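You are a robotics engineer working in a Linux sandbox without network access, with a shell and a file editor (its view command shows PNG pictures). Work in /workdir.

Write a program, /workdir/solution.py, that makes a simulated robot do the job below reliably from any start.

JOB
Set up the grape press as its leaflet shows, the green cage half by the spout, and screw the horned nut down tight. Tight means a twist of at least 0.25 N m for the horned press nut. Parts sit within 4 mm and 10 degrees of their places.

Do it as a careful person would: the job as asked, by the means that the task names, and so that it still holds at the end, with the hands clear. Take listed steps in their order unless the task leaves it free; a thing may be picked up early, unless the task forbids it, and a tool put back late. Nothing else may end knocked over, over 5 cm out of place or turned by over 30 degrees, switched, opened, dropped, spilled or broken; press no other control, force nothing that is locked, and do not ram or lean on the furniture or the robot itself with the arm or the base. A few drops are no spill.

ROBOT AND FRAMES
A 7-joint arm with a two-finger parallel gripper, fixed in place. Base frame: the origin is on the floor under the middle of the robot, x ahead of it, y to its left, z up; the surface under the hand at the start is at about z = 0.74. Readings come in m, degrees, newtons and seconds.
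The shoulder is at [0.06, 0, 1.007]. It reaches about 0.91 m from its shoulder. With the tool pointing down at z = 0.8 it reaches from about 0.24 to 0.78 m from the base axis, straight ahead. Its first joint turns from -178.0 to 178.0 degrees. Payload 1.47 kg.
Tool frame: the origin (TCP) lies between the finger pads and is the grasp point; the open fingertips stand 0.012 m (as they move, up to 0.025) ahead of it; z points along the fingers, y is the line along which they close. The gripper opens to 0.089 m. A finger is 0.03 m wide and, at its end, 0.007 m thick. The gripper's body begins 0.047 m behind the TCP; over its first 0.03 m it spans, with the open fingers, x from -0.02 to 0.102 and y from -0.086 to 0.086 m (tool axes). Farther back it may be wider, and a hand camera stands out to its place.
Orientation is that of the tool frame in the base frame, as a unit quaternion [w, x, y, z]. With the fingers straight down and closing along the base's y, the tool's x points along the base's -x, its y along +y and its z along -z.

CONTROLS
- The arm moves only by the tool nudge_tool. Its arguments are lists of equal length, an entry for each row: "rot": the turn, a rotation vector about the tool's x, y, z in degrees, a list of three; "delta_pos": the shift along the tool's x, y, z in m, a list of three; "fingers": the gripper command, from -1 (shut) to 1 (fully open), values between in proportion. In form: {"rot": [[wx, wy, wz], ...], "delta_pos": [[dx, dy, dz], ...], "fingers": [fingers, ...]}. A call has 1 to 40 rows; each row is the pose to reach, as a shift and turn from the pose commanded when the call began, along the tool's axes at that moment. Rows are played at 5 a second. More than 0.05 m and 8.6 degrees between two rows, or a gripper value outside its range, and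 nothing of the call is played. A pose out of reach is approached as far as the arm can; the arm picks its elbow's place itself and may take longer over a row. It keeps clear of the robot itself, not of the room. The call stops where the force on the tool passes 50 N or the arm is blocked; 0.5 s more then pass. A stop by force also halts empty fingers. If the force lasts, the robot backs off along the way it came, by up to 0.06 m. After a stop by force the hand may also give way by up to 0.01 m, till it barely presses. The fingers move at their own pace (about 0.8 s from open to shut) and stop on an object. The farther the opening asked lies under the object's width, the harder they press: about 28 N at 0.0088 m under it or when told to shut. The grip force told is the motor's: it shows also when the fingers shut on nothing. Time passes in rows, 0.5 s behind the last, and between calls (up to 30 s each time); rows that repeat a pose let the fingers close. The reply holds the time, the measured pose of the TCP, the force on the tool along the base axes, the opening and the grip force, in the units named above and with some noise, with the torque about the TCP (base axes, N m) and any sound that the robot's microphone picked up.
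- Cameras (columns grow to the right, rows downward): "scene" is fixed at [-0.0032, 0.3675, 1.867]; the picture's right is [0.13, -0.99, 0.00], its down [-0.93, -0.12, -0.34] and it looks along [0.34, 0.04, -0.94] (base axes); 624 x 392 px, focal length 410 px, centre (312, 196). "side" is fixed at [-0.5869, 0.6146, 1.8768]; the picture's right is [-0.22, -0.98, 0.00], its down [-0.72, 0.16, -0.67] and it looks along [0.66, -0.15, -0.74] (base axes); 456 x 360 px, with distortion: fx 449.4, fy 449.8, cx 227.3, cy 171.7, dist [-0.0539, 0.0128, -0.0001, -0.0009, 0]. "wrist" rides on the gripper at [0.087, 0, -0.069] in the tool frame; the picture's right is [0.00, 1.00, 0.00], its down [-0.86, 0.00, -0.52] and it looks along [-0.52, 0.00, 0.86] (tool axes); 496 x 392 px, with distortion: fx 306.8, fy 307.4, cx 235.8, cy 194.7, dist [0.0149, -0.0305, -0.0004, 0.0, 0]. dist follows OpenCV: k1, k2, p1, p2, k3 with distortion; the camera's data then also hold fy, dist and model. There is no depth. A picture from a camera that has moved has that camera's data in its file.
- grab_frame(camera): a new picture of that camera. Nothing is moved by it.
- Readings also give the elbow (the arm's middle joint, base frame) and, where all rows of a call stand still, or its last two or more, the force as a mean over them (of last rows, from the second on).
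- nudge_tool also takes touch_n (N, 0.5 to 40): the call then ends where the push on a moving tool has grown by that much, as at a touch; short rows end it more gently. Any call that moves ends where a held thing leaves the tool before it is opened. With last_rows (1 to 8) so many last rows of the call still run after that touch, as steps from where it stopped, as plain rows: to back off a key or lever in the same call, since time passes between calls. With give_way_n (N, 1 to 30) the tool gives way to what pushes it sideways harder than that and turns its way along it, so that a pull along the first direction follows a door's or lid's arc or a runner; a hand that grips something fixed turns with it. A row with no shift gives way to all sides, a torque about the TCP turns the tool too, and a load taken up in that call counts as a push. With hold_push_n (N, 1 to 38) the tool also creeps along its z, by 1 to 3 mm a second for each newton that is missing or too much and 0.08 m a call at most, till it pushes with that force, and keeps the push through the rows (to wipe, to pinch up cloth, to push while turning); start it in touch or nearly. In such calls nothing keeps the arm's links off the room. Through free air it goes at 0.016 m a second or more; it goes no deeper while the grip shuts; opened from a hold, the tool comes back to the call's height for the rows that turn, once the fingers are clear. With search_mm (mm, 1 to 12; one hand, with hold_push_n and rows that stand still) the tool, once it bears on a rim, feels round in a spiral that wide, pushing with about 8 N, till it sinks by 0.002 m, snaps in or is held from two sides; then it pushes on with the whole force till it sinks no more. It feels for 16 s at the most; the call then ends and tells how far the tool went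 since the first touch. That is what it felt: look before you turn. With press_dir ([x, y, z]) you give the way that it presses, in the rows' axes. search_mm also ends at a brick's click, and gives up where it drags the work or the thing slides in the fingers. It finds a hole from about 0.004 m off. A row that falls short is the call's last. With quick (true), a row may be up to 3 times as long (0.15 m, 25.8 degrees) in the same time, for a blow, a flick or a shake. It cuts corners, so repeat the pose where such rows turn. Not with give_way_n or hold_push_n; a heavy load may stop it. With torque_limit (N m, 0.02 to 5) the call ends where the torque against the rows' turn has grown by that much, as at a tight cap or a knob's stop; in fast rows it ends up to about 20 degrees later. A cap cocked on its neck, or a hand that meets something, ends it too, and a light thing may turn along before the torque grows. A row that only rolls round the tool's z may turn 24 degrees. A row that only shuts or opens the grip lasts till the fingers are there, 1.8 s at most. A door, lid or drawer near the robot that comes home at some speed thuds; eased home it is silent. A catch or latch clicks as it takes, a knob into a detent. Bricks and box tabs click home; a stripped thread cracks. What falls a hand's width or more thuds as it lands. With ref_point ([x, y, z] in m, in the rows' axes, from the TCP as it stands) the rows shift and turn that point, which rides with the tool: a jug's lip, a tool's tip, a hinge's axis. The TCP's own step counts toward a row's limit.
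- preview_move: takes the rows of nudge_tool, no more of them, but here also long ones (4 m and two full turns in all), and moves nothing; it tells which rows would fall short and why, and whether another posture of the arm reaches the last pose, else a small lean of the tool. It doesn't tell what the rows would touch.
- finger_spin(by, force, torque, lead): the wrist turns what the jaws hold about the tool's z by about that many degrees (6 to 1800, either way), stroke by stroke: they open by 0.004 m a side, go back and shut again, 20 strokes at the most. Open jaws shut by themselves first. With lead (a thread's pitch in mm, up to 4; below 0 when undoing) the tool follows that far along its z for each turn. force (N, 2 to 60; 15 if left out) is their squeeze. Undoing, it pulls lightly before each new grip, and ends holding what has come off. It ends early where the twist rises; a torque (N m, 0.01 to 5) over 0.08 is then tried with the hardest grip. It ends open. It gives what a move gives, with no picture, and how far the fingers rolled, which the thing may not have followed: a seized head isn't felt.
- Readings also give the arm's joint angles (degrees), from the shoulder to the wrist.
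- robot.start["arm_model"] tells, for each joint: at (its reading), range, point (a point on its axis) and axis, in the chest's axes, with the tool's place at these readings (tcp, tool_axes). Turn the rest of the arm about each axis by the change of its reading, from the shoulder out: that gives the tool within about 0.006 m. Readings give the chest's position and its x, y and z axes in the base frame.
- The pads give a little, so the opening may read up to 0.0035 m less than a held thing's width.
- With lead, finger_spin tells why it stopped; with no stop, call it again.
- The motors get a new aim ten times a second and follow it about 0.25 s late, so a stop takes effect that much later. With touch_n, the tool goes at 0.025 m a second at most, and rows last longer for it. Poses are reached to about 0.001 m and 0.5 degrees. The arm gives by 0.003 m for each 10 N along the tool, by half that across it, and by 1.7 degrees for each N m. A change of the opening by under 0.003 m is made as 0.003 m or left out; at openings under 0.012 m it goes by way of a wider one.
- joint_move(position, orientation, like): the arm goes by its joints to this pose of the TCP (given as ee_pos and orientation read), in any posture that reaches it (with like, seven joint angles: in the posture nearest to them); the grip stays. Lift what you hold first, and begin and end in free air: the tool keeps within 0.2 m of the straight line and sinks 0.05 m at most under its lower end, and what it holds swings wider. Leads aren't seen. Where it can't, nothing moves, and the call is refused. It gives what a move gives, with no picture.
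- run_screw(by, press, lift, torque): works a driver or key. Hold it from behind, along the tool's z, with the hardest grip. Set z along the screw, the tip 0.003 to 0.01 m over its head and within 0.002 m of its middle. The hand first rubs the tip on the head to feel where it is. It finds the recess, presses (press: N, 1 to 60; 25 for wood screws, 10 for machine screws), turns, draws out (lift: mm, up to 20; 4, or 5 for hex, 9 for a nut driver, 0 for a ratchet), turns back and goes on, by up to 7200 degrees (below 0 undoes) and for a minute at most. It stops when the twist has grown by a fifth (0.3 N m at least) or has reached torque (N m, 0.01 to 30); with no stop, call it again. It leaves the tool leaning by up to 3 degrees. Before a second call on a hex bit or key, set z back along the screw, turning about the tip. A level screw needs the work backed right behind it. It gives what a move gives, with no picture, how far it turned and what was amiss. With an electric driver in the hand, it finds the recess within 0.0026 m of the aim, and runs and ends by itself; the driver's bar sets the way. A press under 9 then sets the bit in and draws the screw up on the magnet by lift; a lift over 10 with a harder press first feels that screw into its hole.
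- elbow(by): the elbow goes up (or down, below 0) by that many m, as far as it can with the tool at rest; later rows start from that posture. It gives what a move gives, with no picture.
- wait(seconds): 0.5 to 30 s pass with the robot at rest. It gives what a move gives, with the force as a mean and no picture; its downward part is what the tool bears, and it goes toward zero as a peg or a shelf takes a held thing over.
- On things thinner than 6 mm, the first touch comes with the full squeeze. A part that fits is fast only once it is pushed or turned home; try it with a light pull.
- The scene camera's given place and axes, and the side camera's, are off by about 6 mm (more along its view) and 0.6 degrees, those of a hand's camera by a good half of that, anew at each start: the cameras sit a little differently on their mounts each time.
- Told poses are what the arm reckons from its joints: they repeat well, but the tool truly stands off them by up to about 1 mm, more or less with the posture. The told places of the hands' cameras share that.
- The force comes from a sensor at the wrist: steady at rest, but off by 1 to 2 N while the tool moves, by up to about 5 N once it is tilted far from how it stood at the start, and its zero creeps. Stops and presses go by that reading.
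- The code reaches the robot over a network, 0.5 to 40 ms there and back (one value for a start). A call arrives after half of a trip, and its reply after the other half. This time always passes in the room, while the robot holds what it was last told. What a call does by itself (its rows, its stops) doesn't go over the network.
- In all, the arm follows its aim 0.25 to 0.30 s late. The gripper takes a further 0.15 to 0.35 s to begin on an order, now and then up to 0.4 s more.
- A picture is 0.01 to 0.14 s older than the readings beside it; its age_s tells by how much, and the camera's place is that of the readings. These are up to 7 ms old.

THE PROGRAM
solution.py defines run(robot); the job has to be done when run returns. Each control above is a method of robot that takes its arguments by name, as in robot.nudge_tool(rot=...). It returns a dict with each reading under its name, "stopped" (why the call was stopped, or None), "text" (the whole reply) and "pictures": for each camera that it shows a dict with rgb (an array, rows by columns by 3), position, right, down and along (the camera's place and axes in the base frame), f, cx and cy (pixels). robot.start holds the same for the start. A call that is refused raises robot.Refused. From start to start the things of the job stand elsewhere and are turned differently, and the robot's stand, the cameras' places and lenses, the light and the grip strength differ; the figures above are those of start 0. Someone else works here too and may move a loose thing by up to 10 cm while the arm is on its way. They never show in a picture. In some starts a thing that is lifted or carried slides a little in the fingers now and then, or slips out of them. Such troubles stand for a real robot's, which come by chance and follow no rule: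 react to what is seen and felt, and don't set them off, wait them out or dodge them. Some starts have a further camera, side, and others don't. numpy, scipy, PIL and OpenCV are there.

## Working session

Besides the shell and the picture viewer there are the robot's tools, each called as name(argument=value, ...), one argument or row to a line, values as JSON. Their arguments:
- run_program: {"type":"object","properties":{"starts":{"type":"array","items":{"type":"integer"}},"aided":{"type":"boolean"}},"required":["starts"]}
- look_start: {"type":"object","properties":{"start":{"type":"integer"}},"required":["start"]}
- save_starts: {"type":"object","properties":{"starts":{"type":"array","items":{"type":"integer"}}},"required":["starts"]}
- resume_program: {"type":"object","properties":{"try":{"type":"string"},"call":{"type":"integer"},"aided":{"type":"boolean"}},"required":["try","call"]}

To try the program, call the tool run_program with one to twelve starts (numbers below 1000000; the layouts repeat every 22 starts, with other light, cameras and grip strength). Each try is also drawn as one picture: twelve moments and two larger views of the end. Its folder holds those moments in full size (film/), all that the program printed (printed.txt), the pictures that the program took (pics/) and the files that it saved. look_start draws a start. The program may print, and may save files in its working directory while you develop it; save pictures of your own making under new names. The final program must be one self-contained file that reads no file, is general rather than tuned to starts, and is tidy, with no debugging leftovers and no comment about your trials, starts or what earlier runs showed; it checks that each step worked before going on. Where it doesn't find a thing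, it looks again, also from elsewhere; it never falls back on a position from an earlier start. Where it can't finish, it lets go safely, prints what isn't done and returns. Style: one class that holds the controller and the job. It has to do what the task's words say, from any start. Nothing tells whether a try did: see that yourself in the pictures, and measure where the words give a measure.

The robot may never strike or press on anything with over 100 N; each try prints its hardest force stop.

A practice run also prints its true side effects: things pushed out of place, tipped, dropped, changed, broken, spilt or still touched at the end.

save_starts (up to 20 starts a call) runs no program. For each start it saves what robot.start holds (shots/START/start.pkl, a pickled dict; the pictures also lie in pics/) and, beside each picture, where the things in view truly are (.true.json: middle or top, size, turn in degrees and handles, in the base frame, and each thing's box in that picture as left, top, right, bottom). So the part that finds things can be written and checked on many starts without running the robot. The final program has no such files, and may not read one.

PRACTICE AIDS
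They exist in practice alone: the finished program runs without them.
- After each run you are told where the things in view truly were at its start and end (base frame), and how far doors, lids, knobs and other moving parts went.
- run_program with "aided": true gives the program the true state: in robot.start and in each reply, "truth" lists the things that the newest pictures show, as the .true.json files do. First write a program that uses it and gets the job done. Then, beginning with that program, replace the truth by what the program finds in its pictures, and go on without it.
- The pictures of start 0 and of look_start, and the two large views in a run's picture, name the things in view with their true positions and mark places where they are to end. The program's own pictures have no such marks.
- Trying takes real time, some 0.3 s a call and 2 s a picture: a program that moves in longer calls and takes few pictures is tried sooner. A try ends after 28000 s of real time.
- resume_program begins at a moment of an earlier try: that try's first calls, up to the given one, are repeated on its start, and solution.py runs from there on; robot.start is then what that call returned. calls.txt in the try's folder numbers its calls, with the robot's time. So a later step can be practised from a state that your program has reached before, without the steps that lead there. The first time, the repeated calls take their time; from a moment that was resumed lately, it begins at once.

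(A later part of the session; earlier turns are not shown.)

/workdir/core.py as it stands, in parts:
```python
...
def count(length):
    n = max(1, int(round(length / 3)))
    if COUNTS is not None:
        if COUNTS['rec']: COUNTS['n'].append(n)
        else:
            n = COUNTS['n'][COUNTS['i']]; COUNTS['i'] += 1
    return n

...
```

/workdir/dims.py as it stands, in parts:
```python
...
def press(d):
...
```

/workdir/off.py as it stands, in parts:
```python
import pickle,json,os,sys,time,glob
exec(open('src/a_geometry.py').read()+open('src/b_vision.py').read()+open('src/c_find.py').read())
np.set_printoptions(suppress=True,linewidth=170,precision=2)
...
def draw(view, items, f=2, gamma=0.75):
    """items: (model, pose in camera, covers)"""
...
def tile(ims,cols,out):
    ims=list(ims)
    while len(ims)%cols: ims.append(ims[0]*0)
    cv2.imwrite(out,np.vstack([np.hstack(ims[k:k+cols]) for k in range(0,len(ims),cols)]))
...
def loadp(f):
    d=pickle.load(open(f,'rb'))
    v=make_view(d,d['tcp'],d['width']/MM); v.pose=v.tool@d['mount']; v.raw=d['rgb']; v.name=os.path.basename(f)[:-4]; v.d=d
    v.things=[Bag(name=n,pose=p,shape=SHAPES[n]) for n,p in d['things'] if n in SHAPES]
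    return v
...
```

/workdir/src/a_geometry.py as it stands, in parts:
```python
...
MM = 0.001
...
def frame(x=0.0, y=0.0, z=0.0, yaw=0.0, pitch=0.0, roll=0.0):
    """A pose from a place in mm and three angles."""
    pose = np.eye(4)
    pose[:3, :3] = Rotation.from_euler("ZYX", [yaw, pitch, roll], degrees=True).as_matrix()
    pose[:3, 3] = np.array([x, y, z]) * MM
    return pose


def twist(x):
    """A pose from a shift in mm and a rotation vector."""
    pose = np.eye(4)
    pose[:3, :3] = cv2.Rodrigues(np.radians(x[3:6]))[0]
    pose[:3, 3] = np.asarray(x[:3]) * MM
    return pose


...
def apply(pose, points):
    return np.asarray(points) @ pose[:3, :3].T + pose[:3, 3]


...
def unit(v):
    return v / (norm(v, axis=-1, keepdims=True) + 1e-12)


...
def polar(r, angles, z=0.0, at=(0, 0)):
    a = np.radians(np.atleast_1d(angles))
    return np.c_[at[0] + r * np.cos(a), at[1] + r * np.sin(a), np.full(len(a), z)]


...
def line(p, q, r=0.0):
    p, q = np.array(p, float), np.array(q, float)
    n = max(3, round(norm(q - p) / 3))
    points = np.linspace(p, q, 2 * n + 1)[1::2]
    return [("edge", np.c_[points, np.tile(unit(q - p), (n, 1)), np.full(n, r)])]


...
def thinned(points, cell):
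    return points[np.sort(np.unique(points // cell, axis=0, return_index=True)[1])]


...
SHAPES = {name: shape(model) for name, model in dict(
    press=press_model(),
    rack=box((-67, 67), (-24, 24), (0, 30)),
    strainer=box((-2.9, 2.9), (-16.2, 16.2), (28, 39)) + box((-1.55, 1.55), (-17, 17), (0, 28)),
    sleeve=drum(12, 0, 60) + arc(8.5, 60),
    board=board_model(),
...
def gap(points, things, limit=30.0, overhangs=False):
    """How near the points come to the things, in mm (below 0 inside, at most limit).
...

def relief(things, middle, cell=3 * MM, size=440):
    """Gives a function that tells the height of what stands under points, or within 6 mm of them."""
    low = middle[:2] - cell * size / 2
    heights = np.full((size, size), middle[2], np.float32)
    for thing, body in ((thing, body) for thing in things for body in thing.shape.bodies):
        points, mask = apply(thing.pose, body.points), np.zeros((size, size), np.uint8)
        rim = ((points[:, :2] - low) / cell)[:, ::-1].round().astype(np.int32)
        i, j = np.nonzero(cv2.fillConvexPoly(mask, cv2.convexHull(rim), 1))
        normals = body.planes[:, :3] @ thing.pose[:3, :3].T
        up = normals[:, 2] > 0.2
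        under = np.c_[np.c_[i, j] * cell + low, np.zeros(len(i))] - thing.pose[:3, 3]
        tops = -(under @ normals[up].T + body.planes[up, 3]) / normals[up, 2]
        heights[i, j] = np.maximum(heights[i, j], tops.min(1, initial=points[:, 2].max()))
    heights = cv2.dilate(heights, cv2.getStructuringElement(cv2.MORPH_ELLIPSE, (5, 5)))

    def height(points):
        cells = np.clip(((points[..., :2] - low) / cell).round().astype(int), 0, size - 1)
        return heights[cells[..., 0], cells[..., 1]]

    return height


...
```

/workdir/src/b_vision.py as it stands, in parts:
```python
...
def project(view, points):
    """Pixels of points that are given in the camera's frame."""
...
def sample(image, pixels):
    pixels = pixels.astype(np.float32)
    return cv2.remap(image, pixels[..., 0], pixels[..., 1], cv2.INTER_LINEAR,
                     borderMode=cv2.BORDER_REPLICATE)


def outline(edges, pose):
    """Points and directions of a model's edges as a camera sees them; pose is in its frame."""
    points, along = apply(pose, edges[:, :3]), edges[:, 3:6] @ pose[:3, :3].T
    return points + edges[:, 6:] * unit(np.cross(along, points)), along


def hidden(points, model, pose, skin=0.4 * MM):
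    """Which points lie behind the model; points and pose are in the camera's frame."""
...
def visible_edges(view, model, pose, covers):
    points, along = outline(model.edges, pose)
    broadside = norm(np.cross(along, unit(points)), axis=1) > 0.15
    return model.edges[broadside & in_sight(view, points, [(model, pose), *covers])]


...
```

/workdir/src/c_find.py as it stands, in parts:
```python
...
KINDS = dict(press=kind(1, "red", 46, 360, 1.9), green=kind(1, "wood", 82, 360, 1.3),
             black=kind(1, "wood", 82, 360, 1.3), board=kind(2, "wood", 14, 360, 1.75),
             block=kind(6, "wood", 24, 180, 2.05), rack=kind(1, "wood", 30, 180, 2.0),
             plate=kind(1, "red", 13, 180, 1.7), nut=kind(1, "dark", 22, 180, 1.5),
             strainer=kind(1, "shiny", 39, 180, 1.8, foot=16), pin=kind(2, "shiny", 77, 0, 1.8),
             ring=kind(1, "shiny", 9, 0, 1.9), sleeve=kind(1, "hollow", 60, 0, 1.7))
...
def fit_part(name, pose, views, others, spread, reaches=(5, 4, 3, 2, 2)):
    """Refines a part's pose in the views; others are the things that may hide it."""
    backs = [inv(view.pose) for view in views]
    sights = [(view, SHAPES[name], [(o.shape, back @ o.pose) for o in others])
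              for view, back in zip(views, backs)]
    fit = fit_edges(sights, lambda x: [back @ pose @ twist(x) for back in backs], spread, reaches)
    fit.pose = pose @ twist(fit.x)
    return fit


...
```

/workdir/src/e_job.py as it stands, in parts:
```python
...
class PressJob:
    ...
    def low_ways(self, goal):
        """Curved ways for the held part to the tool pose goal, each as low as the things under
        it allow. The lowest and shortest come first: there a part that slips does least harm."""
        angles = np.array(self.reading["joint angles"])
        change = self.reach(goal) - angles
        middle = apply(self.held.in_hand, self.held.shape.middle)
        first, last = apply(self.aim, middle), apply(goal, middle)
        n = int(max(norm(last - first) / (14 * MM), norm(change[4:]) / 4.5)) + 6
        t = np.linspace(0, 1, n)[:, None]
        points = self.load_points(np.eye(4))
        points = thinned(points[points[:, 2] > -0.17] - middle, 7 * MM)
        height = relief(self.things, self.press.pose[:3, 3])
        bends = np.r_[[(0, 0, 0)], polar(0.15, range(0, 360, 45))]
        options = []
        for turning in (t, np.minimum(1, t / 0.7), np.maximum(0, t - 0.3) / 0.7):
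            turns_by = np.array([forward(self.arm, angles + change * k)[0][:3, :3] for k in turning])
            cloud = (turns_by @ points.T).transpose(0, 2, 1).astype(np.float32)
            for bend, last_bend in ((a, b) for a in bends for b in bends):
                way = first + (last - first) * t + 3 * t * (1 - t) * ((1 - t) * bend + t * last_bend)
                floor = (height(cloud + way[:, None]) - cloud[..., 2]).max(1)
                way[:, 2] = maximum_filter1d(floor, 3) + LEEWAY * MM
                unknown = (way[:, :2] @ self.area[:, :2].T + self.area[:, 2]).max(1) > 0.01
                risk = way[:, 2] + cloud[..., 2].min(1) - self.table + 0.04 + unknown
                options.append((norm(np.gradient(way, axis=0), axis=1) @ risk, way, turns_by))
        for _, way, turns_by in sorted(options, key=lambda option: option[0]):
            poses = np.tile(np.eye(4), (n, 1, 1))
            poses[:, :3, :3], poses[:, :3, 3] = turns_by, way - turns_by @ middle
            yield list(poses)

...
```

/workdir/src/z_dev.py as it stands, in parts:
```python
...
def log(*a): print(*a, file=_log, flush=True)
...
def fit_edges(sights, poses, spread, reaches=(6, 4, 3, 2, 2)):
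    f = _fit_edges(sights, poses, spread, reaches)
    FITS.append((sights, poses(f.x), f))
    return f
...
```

```bash
cd /workdir; cp -r src src_bak2; python3 - <<'EOF'
def sub(f,a,b):
    s=open(f).read(); assert s.count(a)==1,(f,a,s.count(a)); open(f,'w').write(s.replace(a,b))
a='src/a_geometry.py'; c='src/c_find.py'
sub(a,'''def relief(things, middle, cell=3 * MM, size=440):
    """Gives a function that tells the height of what stands under points, or within 6 mm of them."""''','''def relief(things, middle, margin, cell=3 * MM, size=440):
    """Gives a function that tells the height of what stands under points, or margin cells from them."""''')
sub(a,'cv2.MORPH_ELLIPSE, (5, 5))','cv2.MORPH_ELLIPSE, (2 * margin + 1,) * 2)')
sub('src/e_job.py','relief(self.things, self.press.pose[:3, 3])','relief(self.things, self.press.pose[:3, 3], 2)')
sub(c,'''    """Refines a part's pose in the views; others are the things that may hide it."""
    backs = [inv(view.pose) for view in views]''','''    """Refines a part's pose in the views; others are the things that may hide it. The spread
    is that of the shifts and turns along the base axes."""
    backs, origin = [inv(view.pose) for view in views], frame(*pose[:3, 3] / MM)
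    turned = inv(origin) @ pose''')
sub(c,'''    fit = fit_edges(sights, lambda x: [back @ pose @ twist(x) for back in backs], spread, reaches)
    fit.pose = pose @ twist(fit.x)''','''    fit = fit_edges(sights, lambda x: np.array(backs) @ (origin @ twist(x) @ turned), spread, reaches)
    fit.pose = origin @ twist(fit.x) @ turned''')
open(c,'a').write('''

# ---------------------------------------------------------------- finding parts that have fallen

RESTS = dict(strainer=(85,), sleeve=(0, 90), board=(0, 150), block=(0, 90), black=(0, 90, -90, 180),
             green=(0, 90, -90, 180), pin=(86,), plate=(0, 180), ring=(0, 90), nut=(0, 180))
TIPS = [np.eye(4)] + [twist(np.r_[0, 0, 0, axis]) for angle in (10, 20, 32, 45)
                      for axis in polar(angle, range(0, 360, 30))]


def strange_edges(view, things, blur):
    """The directions, as doubled angles, of the picture's edges that no known thing explains."""
    dy, dx = np.gradient(view.tone, axis=(0, 1))
    field = np.dstack([(dx * dx - dy * dy).sum(2), 2 * (dx * dy).sum(2)])
    field /= (dx * dx + dy * dy).sum(2)[..., None] + 12
    covers = [(thing.shape, inv(view.pose) @ thing.pose) for thing in things]
    for model, pose in covers:
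        for pixel in project(view, outline(visible_edges(view, model, pose, covers), pose)[0]):
            cv2.circle(field, pixel.round().astype(int).tolist(), 2, 0, -1)
    return cv2.GaussianBlur(np.pad(field[1:-1, 1:-1], ((1, 1), (1, 1), (0, 0))), (0, 0), blur)


@lru_cache(maxsize=None)
def aspect(name, eye):
    """Points (from the middle) and directions of the edges that show from this side of a part."""
    model = SHAPES[name]
    pose = frame(*-(model.middle + 0.33 * unit(np.array(eye))) / MM)
    points, along = outline(model.edges, pose)
    keep = np.flatnonzero(~hidden(points, model, pose) & (norm(np.cross(along, unit(points)), axis=1) > 0.3))
    keep = keep[::len(keep) // 70 + 1]
    return points[keep] - pose[:3, 3] - model.middle, along[keep]


def agreement(name, turn, middles, views, fields):
    """How well the strange edges match a part with this orientation and its middle at these places."""
    total, centre = 0.0, middles.mean(0)
    for view, field in zip(views, fields):
        back = inv(view.pose)
        eye = (unit((view.pose[:3, 3] - centre) @ turn) * 5).round()
        points, along = (a @ (back[:3, :3] @ turn).T for a in aspect(name, tuple(eye)))
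        near = points + apply(back, centre)
        angle = 2 * np.arctan2(*(project(view, near + along * MM) - project(view, near)).T[::-1])
        pixels = project(view, (apply(back, middles)[:, None] + points).reshape(-1, 3))
        found = cv2.remap(field, pixels.reshape(len(middles), -1, 2).astype(np.float32), None, cv2.INTER_LINEAR)
        total = total - (found[..., 0] @ np.cos(angle) + found[..., 1] @ np.sin(angle)) / (len(angle) + 15)
    return total / len(views)


def resting_poses(name, views, things, centre, reach=25):
    """Lets the part come to rest in many ways on the table and the things round the centre, and
    gives the poses that match the pictures best."""
    model, cell = SHAPES[name], 3 * MM
    rim = int(norm(model.points - model.middle, axis=1).max() / cell) + 2
    span = np.arange(-2 * reach - rim, 2 * reach + rim + 1) * cell
    grid = np.stack(np.meshgrid(span, span, indexing="ij"), axis=2) + centre[:2]
    ground = relief(things, centre, 0)(grid)
    windows = np.lib.stride_tricks.sliding_window_view(ground, (4 * reach + 1,) * 2)[..., ::2, ::2]
    places, floor = grid[rim:-rim:2, rim:-rim:2].reshape(-1, 2), windows[rim - 1:rim + 2, rim - 1:rim + 2]
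    floors = (np.full(len(places), centre[2]), floor.min((0, 1)).ravel())
    fields = [strange_edges(view, things, 2.5) for view in views]
    body, found = thinned(model.points, 5 * MM) - model.middle, []
    for pitch in RESTS[name]:
        for yaw in range(0, 360 if pitch else KINDS[name].period or 1, 12):
            turns_by = [(tip @ frame(yaw=yaw, pitch=pitch))[:3, :3] for tip in TIPS]
            heights = []
            for turn in turns_by:
                points = body @ turn.T
                i, j = (points[:, :2] / cell).round().astype(int).T + rim
                heights.append((windows[i, j] - points[:, 2, None, None].astype(np.float32)).max(0).ravel())
            heights[0] -= 2 * MM
            tips, lowest = np.argmin(heights, 0), np.min(heights, 0)
            depth = -(body @ turns_by[0][2]).min()
            lowest[tips == 0] += 2 * MM
            trials = [(turns_by[k], np.c_[places, lowest][tips == k]) for k in np.unique(tips)]
            trials += [(turns_by[0], np.c_[places, z + depth][lowest > z + depth + 4 * MM]) for z in floors]
            for turn, middles in (trial for trial in trials if len(trial[1])):
                scores = agreement(name, turn, middles, views, fields)
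                found += [(scores[k], turn, middles[k]) for k in np.argsort(-scores)[:4]]
    poses = []
    for score, turn, middle in sorted(found, key=lambda item: -item[0])[:400]:
        pose = np.eye(4)
        pose[:3, :3], pose[:3, 3] = turn, middle - turn @ model.middle
        if all(abs(apply(pose, body[::7]) - apply(other, body[::7])).max() > 12 * MM for other in poses):
            poses.append(pose)
    return poses[:20]


def hunt(name, views, things, centre, guesses=()):
    """The best fit of a part that may lie anyhow near the centre; its proof tells how sure it is."""
    model, fits = SHAPES[name], []
    fields = [strange_edges(view, things, 0.8) for view in views]
    core = np.vstack([(body.points + body.middle) / 2 for body in model.bodies])
    for pose in [*guesses, *resting_poses(name, views, things, centre)]:
        for spread, reaches in (([5, 5, 3, 5, 5, 8], (7, 5, 3)), ([2] * 3 + [4] * 3, (3, 2, 2))):
            fit = fit_part(name, pose, views, things, spread, reaches)
            pose = fit.pose
        middle = apply(pose, [model.middle])
        fit.proof = fit.mean + agreement(name, pose[:3, :3], middle, views, fields)[0]
        fit.proof -= gap(apply(pose, core), things, 0, overhangs=True) < -1
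        fits.append(fit)
    return sorted(fits, key=lambda fit: -fit.proof)
''')
EOF
cat > t6.py <<'EOF'
"""t6.py RUN name pic0 pic1 x y : offline hunt"""
exec(open('/workdir/off.py').read())
run,name,a,b,x,y=sys.argv[1:7]
V=[loadp(f'runs/{run}/p{k:03d}.pkl') for k in range(int(a),int(b)+1)]
things=V[0].things; P=things[0].pose
if len(sys.argv)>7: things=[t for t in things if t.name!=name or norm((inv(P)@t.pose)[:2,3]/MM-[float(x),float(y)])>float(sys.argv[7])]
def rel(T):
    U=inv(P)@T; return '[%.1f %.1f %.1f|%.0f %.0f %.0f]'%(*(apply(U,SHAPES[name].middle)/MM),*Rotation.from_matrix(U[:3,:3]).as_euler('ZYX',degrees=True))
t=time.time(); F=hunt(name,V,things,apply(P,[float(x)*MM,float(y)*MM,0])); print('time',time.time()-t)
shown=[]
for k,f in enumerate(F):
    if all(norm(apply(f.pose,SHAPES[name].middle)-apply(g.pose,SHAPES[name].middle))>.004 for g in shown) and len(shown)<4: shown.append(f); print(k,'%.2f %.2f'%(f.proof,f.mean),f.count,rel(f.pose))
ims=[]
for v in V[:4]:
    back=inv(v.pose); im=draw(v,[(SHAPES[name],back@F[0].pose,[(t.shape,back@t.pose) for t in things])])
    u=(project(v,apply(back@F[0].pose,[SHAPES[name].middle]))[0]*2).astype(int); r=int(os.environ.get('R',140))
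    u=np.clip(u,r,[992-r,784-r]); ims.append(cv2.resize(im[u[1]-r:u[1]+r,u[0]-r:u[0]+r],(280,280),interpolation=cv2.INTER_AREA))
tile(ims,4,'v/a.png')
EOF
grep -n "pic\|recover" runs/027_start2/log.txt | sed -n '19,30p' | tr '\n' ' '
```

```text
59:  pic 19 67:  pic 20 70:  pic 21 79:> recover 81:  pic 22 82:  pic 23 83:  pic 24 85:  pic 25 86:  pic 26 87:  pic 27 88:  pic 28 89:  pic 29 
```

```bash
cd /workdir; sed -n 79,86p runs/027_start2/log.txt | cut -c1-150; python3 t6.py 027_start2 sleeve 22 24 16 17
```

```text
> recover
> let_go
  pic 22
  pic 23
  pic 24
> survey 
  pic 25
  pic 26
time 4.018589973449707
0 1.11 0.65 [78 92 80] [56.1 -26.3 49.4|137 90 -179]
3 1.09 0.94 [ 0 38  0] [62.0 -45.9 12.4|-45 89 0]
5 0.83 0.48 [94 78 98] [53.7 -30.7 51.2|-45 86 -180]
7 0.70 0.46 [66 83 94] [81.0 159.9 30.2|2 83 -179]
```

View /workdir/v/a.png

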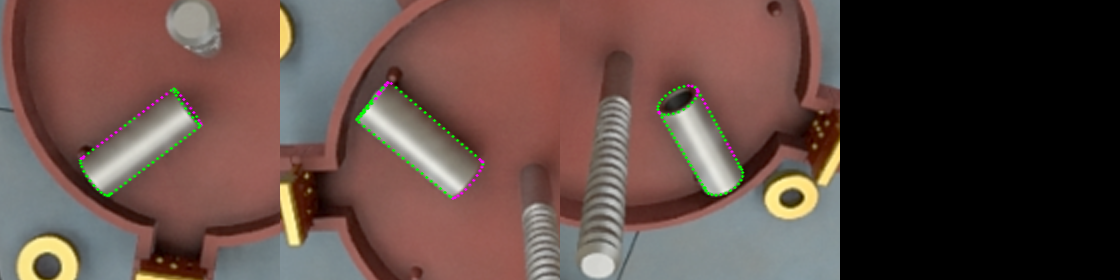

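```bash
cd /workdir; cat > t7.py <<'EOF'
exec(open('/workdir/off.py').read())
V=[loadp(f'runs/027_start2/p{k:03d}.pkl') for k in (22,23,24)]
P=V[0].things[0].pose
ims=[]
for v in V:
    g=np.stack(np.mgrid[-110:110:0.6,-110:110:0.6],2); n=len(g)
    pts=np.c_[g.reshape(-1,2),np.full(n*n,36.2)]*MM
    im=sample(v.raw.astype(np.float32),project(v,apply(inv(v.pose)@P,pts)).reshape(n,n,2))
    im=(255*(im[...,::-1]/255)**0.6).astype(np.uint8).copy()
    for r in (80,90): cv2.circle(im,(183,183),int(r/0.6),(0,255,0),1)
    for a in range(0,360,15): cv2.line(im,*[(int(183+r/0.6*np.sin(np.radians(a))),int(183+r/0.6*np.cos(np.radians(a)))) for r in (66,74)],(255,255,0) if a%45==0 else (0,255,0),1)
    ims.append(im); print((inv(P)@v.pose)[:3,3]/MM)
tile(ims,3,'v/a.png')
EOF
python3 t7.py
```

```text
[ 14.37  14.2  368.64]
[  13.98 -128.69  334.43]
[-31.   153.58 334.69]
```

View /workdir/v/a.png

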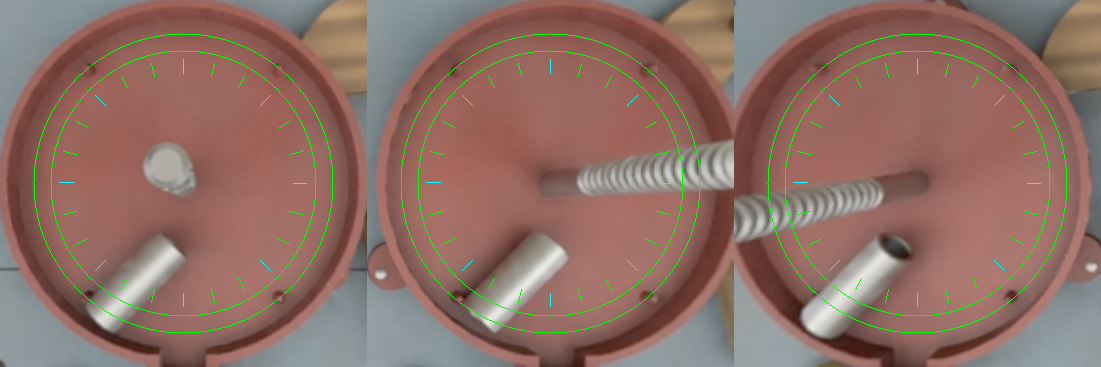

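```bash
cd /workdir; cat > st.py <<'EOF'
import glob,re,sys,collections,numpy as np
D=collections.defaultdict(list)
for f in glob.glob(f'runs/{sys.argv[1]}_start*/log.txt'):
    ph=None;name=None
    for l in open(f):
        if l.startswith('> '): ph=l.split()[1]
        m=re.match(r'  (refit|grasp) (\w+) ([\d.]+) n(\d+)',l)
        if m: name=m[2]; D[name,'after' if ph=='release' else m[1]].append((float(m[3]),int(m[4])))
        m=re.match(r'  fits \[(.*?)\]',l)
        if m: D[name,'held'].append((max(map(float,m[1].split())),99))
for n in dict.fromkeys(k[0] for k in D):
    print(n.ljust(9),*[f'{k} {np.min(D[n,k],0)[0]:.2f}/{np.median(D[n,k],0)[0]:.2f} n{np.min(D[n,k],0)[1]:.0f} ' for k in('refit','grasp','held','after') if D[n,k]])
EOF
python3 st.py 027
```

```text
strainer  refit 0.41/0.58 n70  grasp 0.50/0.59 n20  held 0.49/0.73 n99  after 0.69/0.77 n70 
sleeve    refit 0.16/0.69 n89  grasp 0.47/0.68 n53  held 0.57/0.70 n99  after 0.70/0.78 n84 
board     refit 0.00/0.73 n0  grasp 0.51/0.61 n86  held 0.47/0.65 n99  after 0.58/0.71 n151 
block     refit 0.00/0.88 n0  grasp 0.55/0.68 n35  held 0.43/0.67 n99  after 0.70/0.84 n112 
black     refit 0.49/0.61 n126  grasp 0.36/0.42 n273  held 0.35/0.48 n99  after 0.54/0.67 n284 
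green     refit 0.52/0.58 n368  grasp 0.36/0.46 n340  held 0.37/0.48 n99  after 0.55/0.63 n505 
pin       refit 0.00/0.78 n0  grasp 0.40/0.59 n38  held 0.11/0.55 n99  after 0.44/0.61 n38 
plate     refit 0.76/0.84 n72  grasp 0.55/0.66 n169  held 0.43/0.59 n99  after 0.64/0.70 n181 
ring      refit 0.00/0.88 n0  grasp 0.74/0.81 n61  held 0.70/0.77 n99  after 0.80/0.84 n68 
nut       refit 0.60/0.67 n159  grasp 0.39/0.46 n123  held 0.34/0.41 n99  after 0.54/0.70 n160 
```

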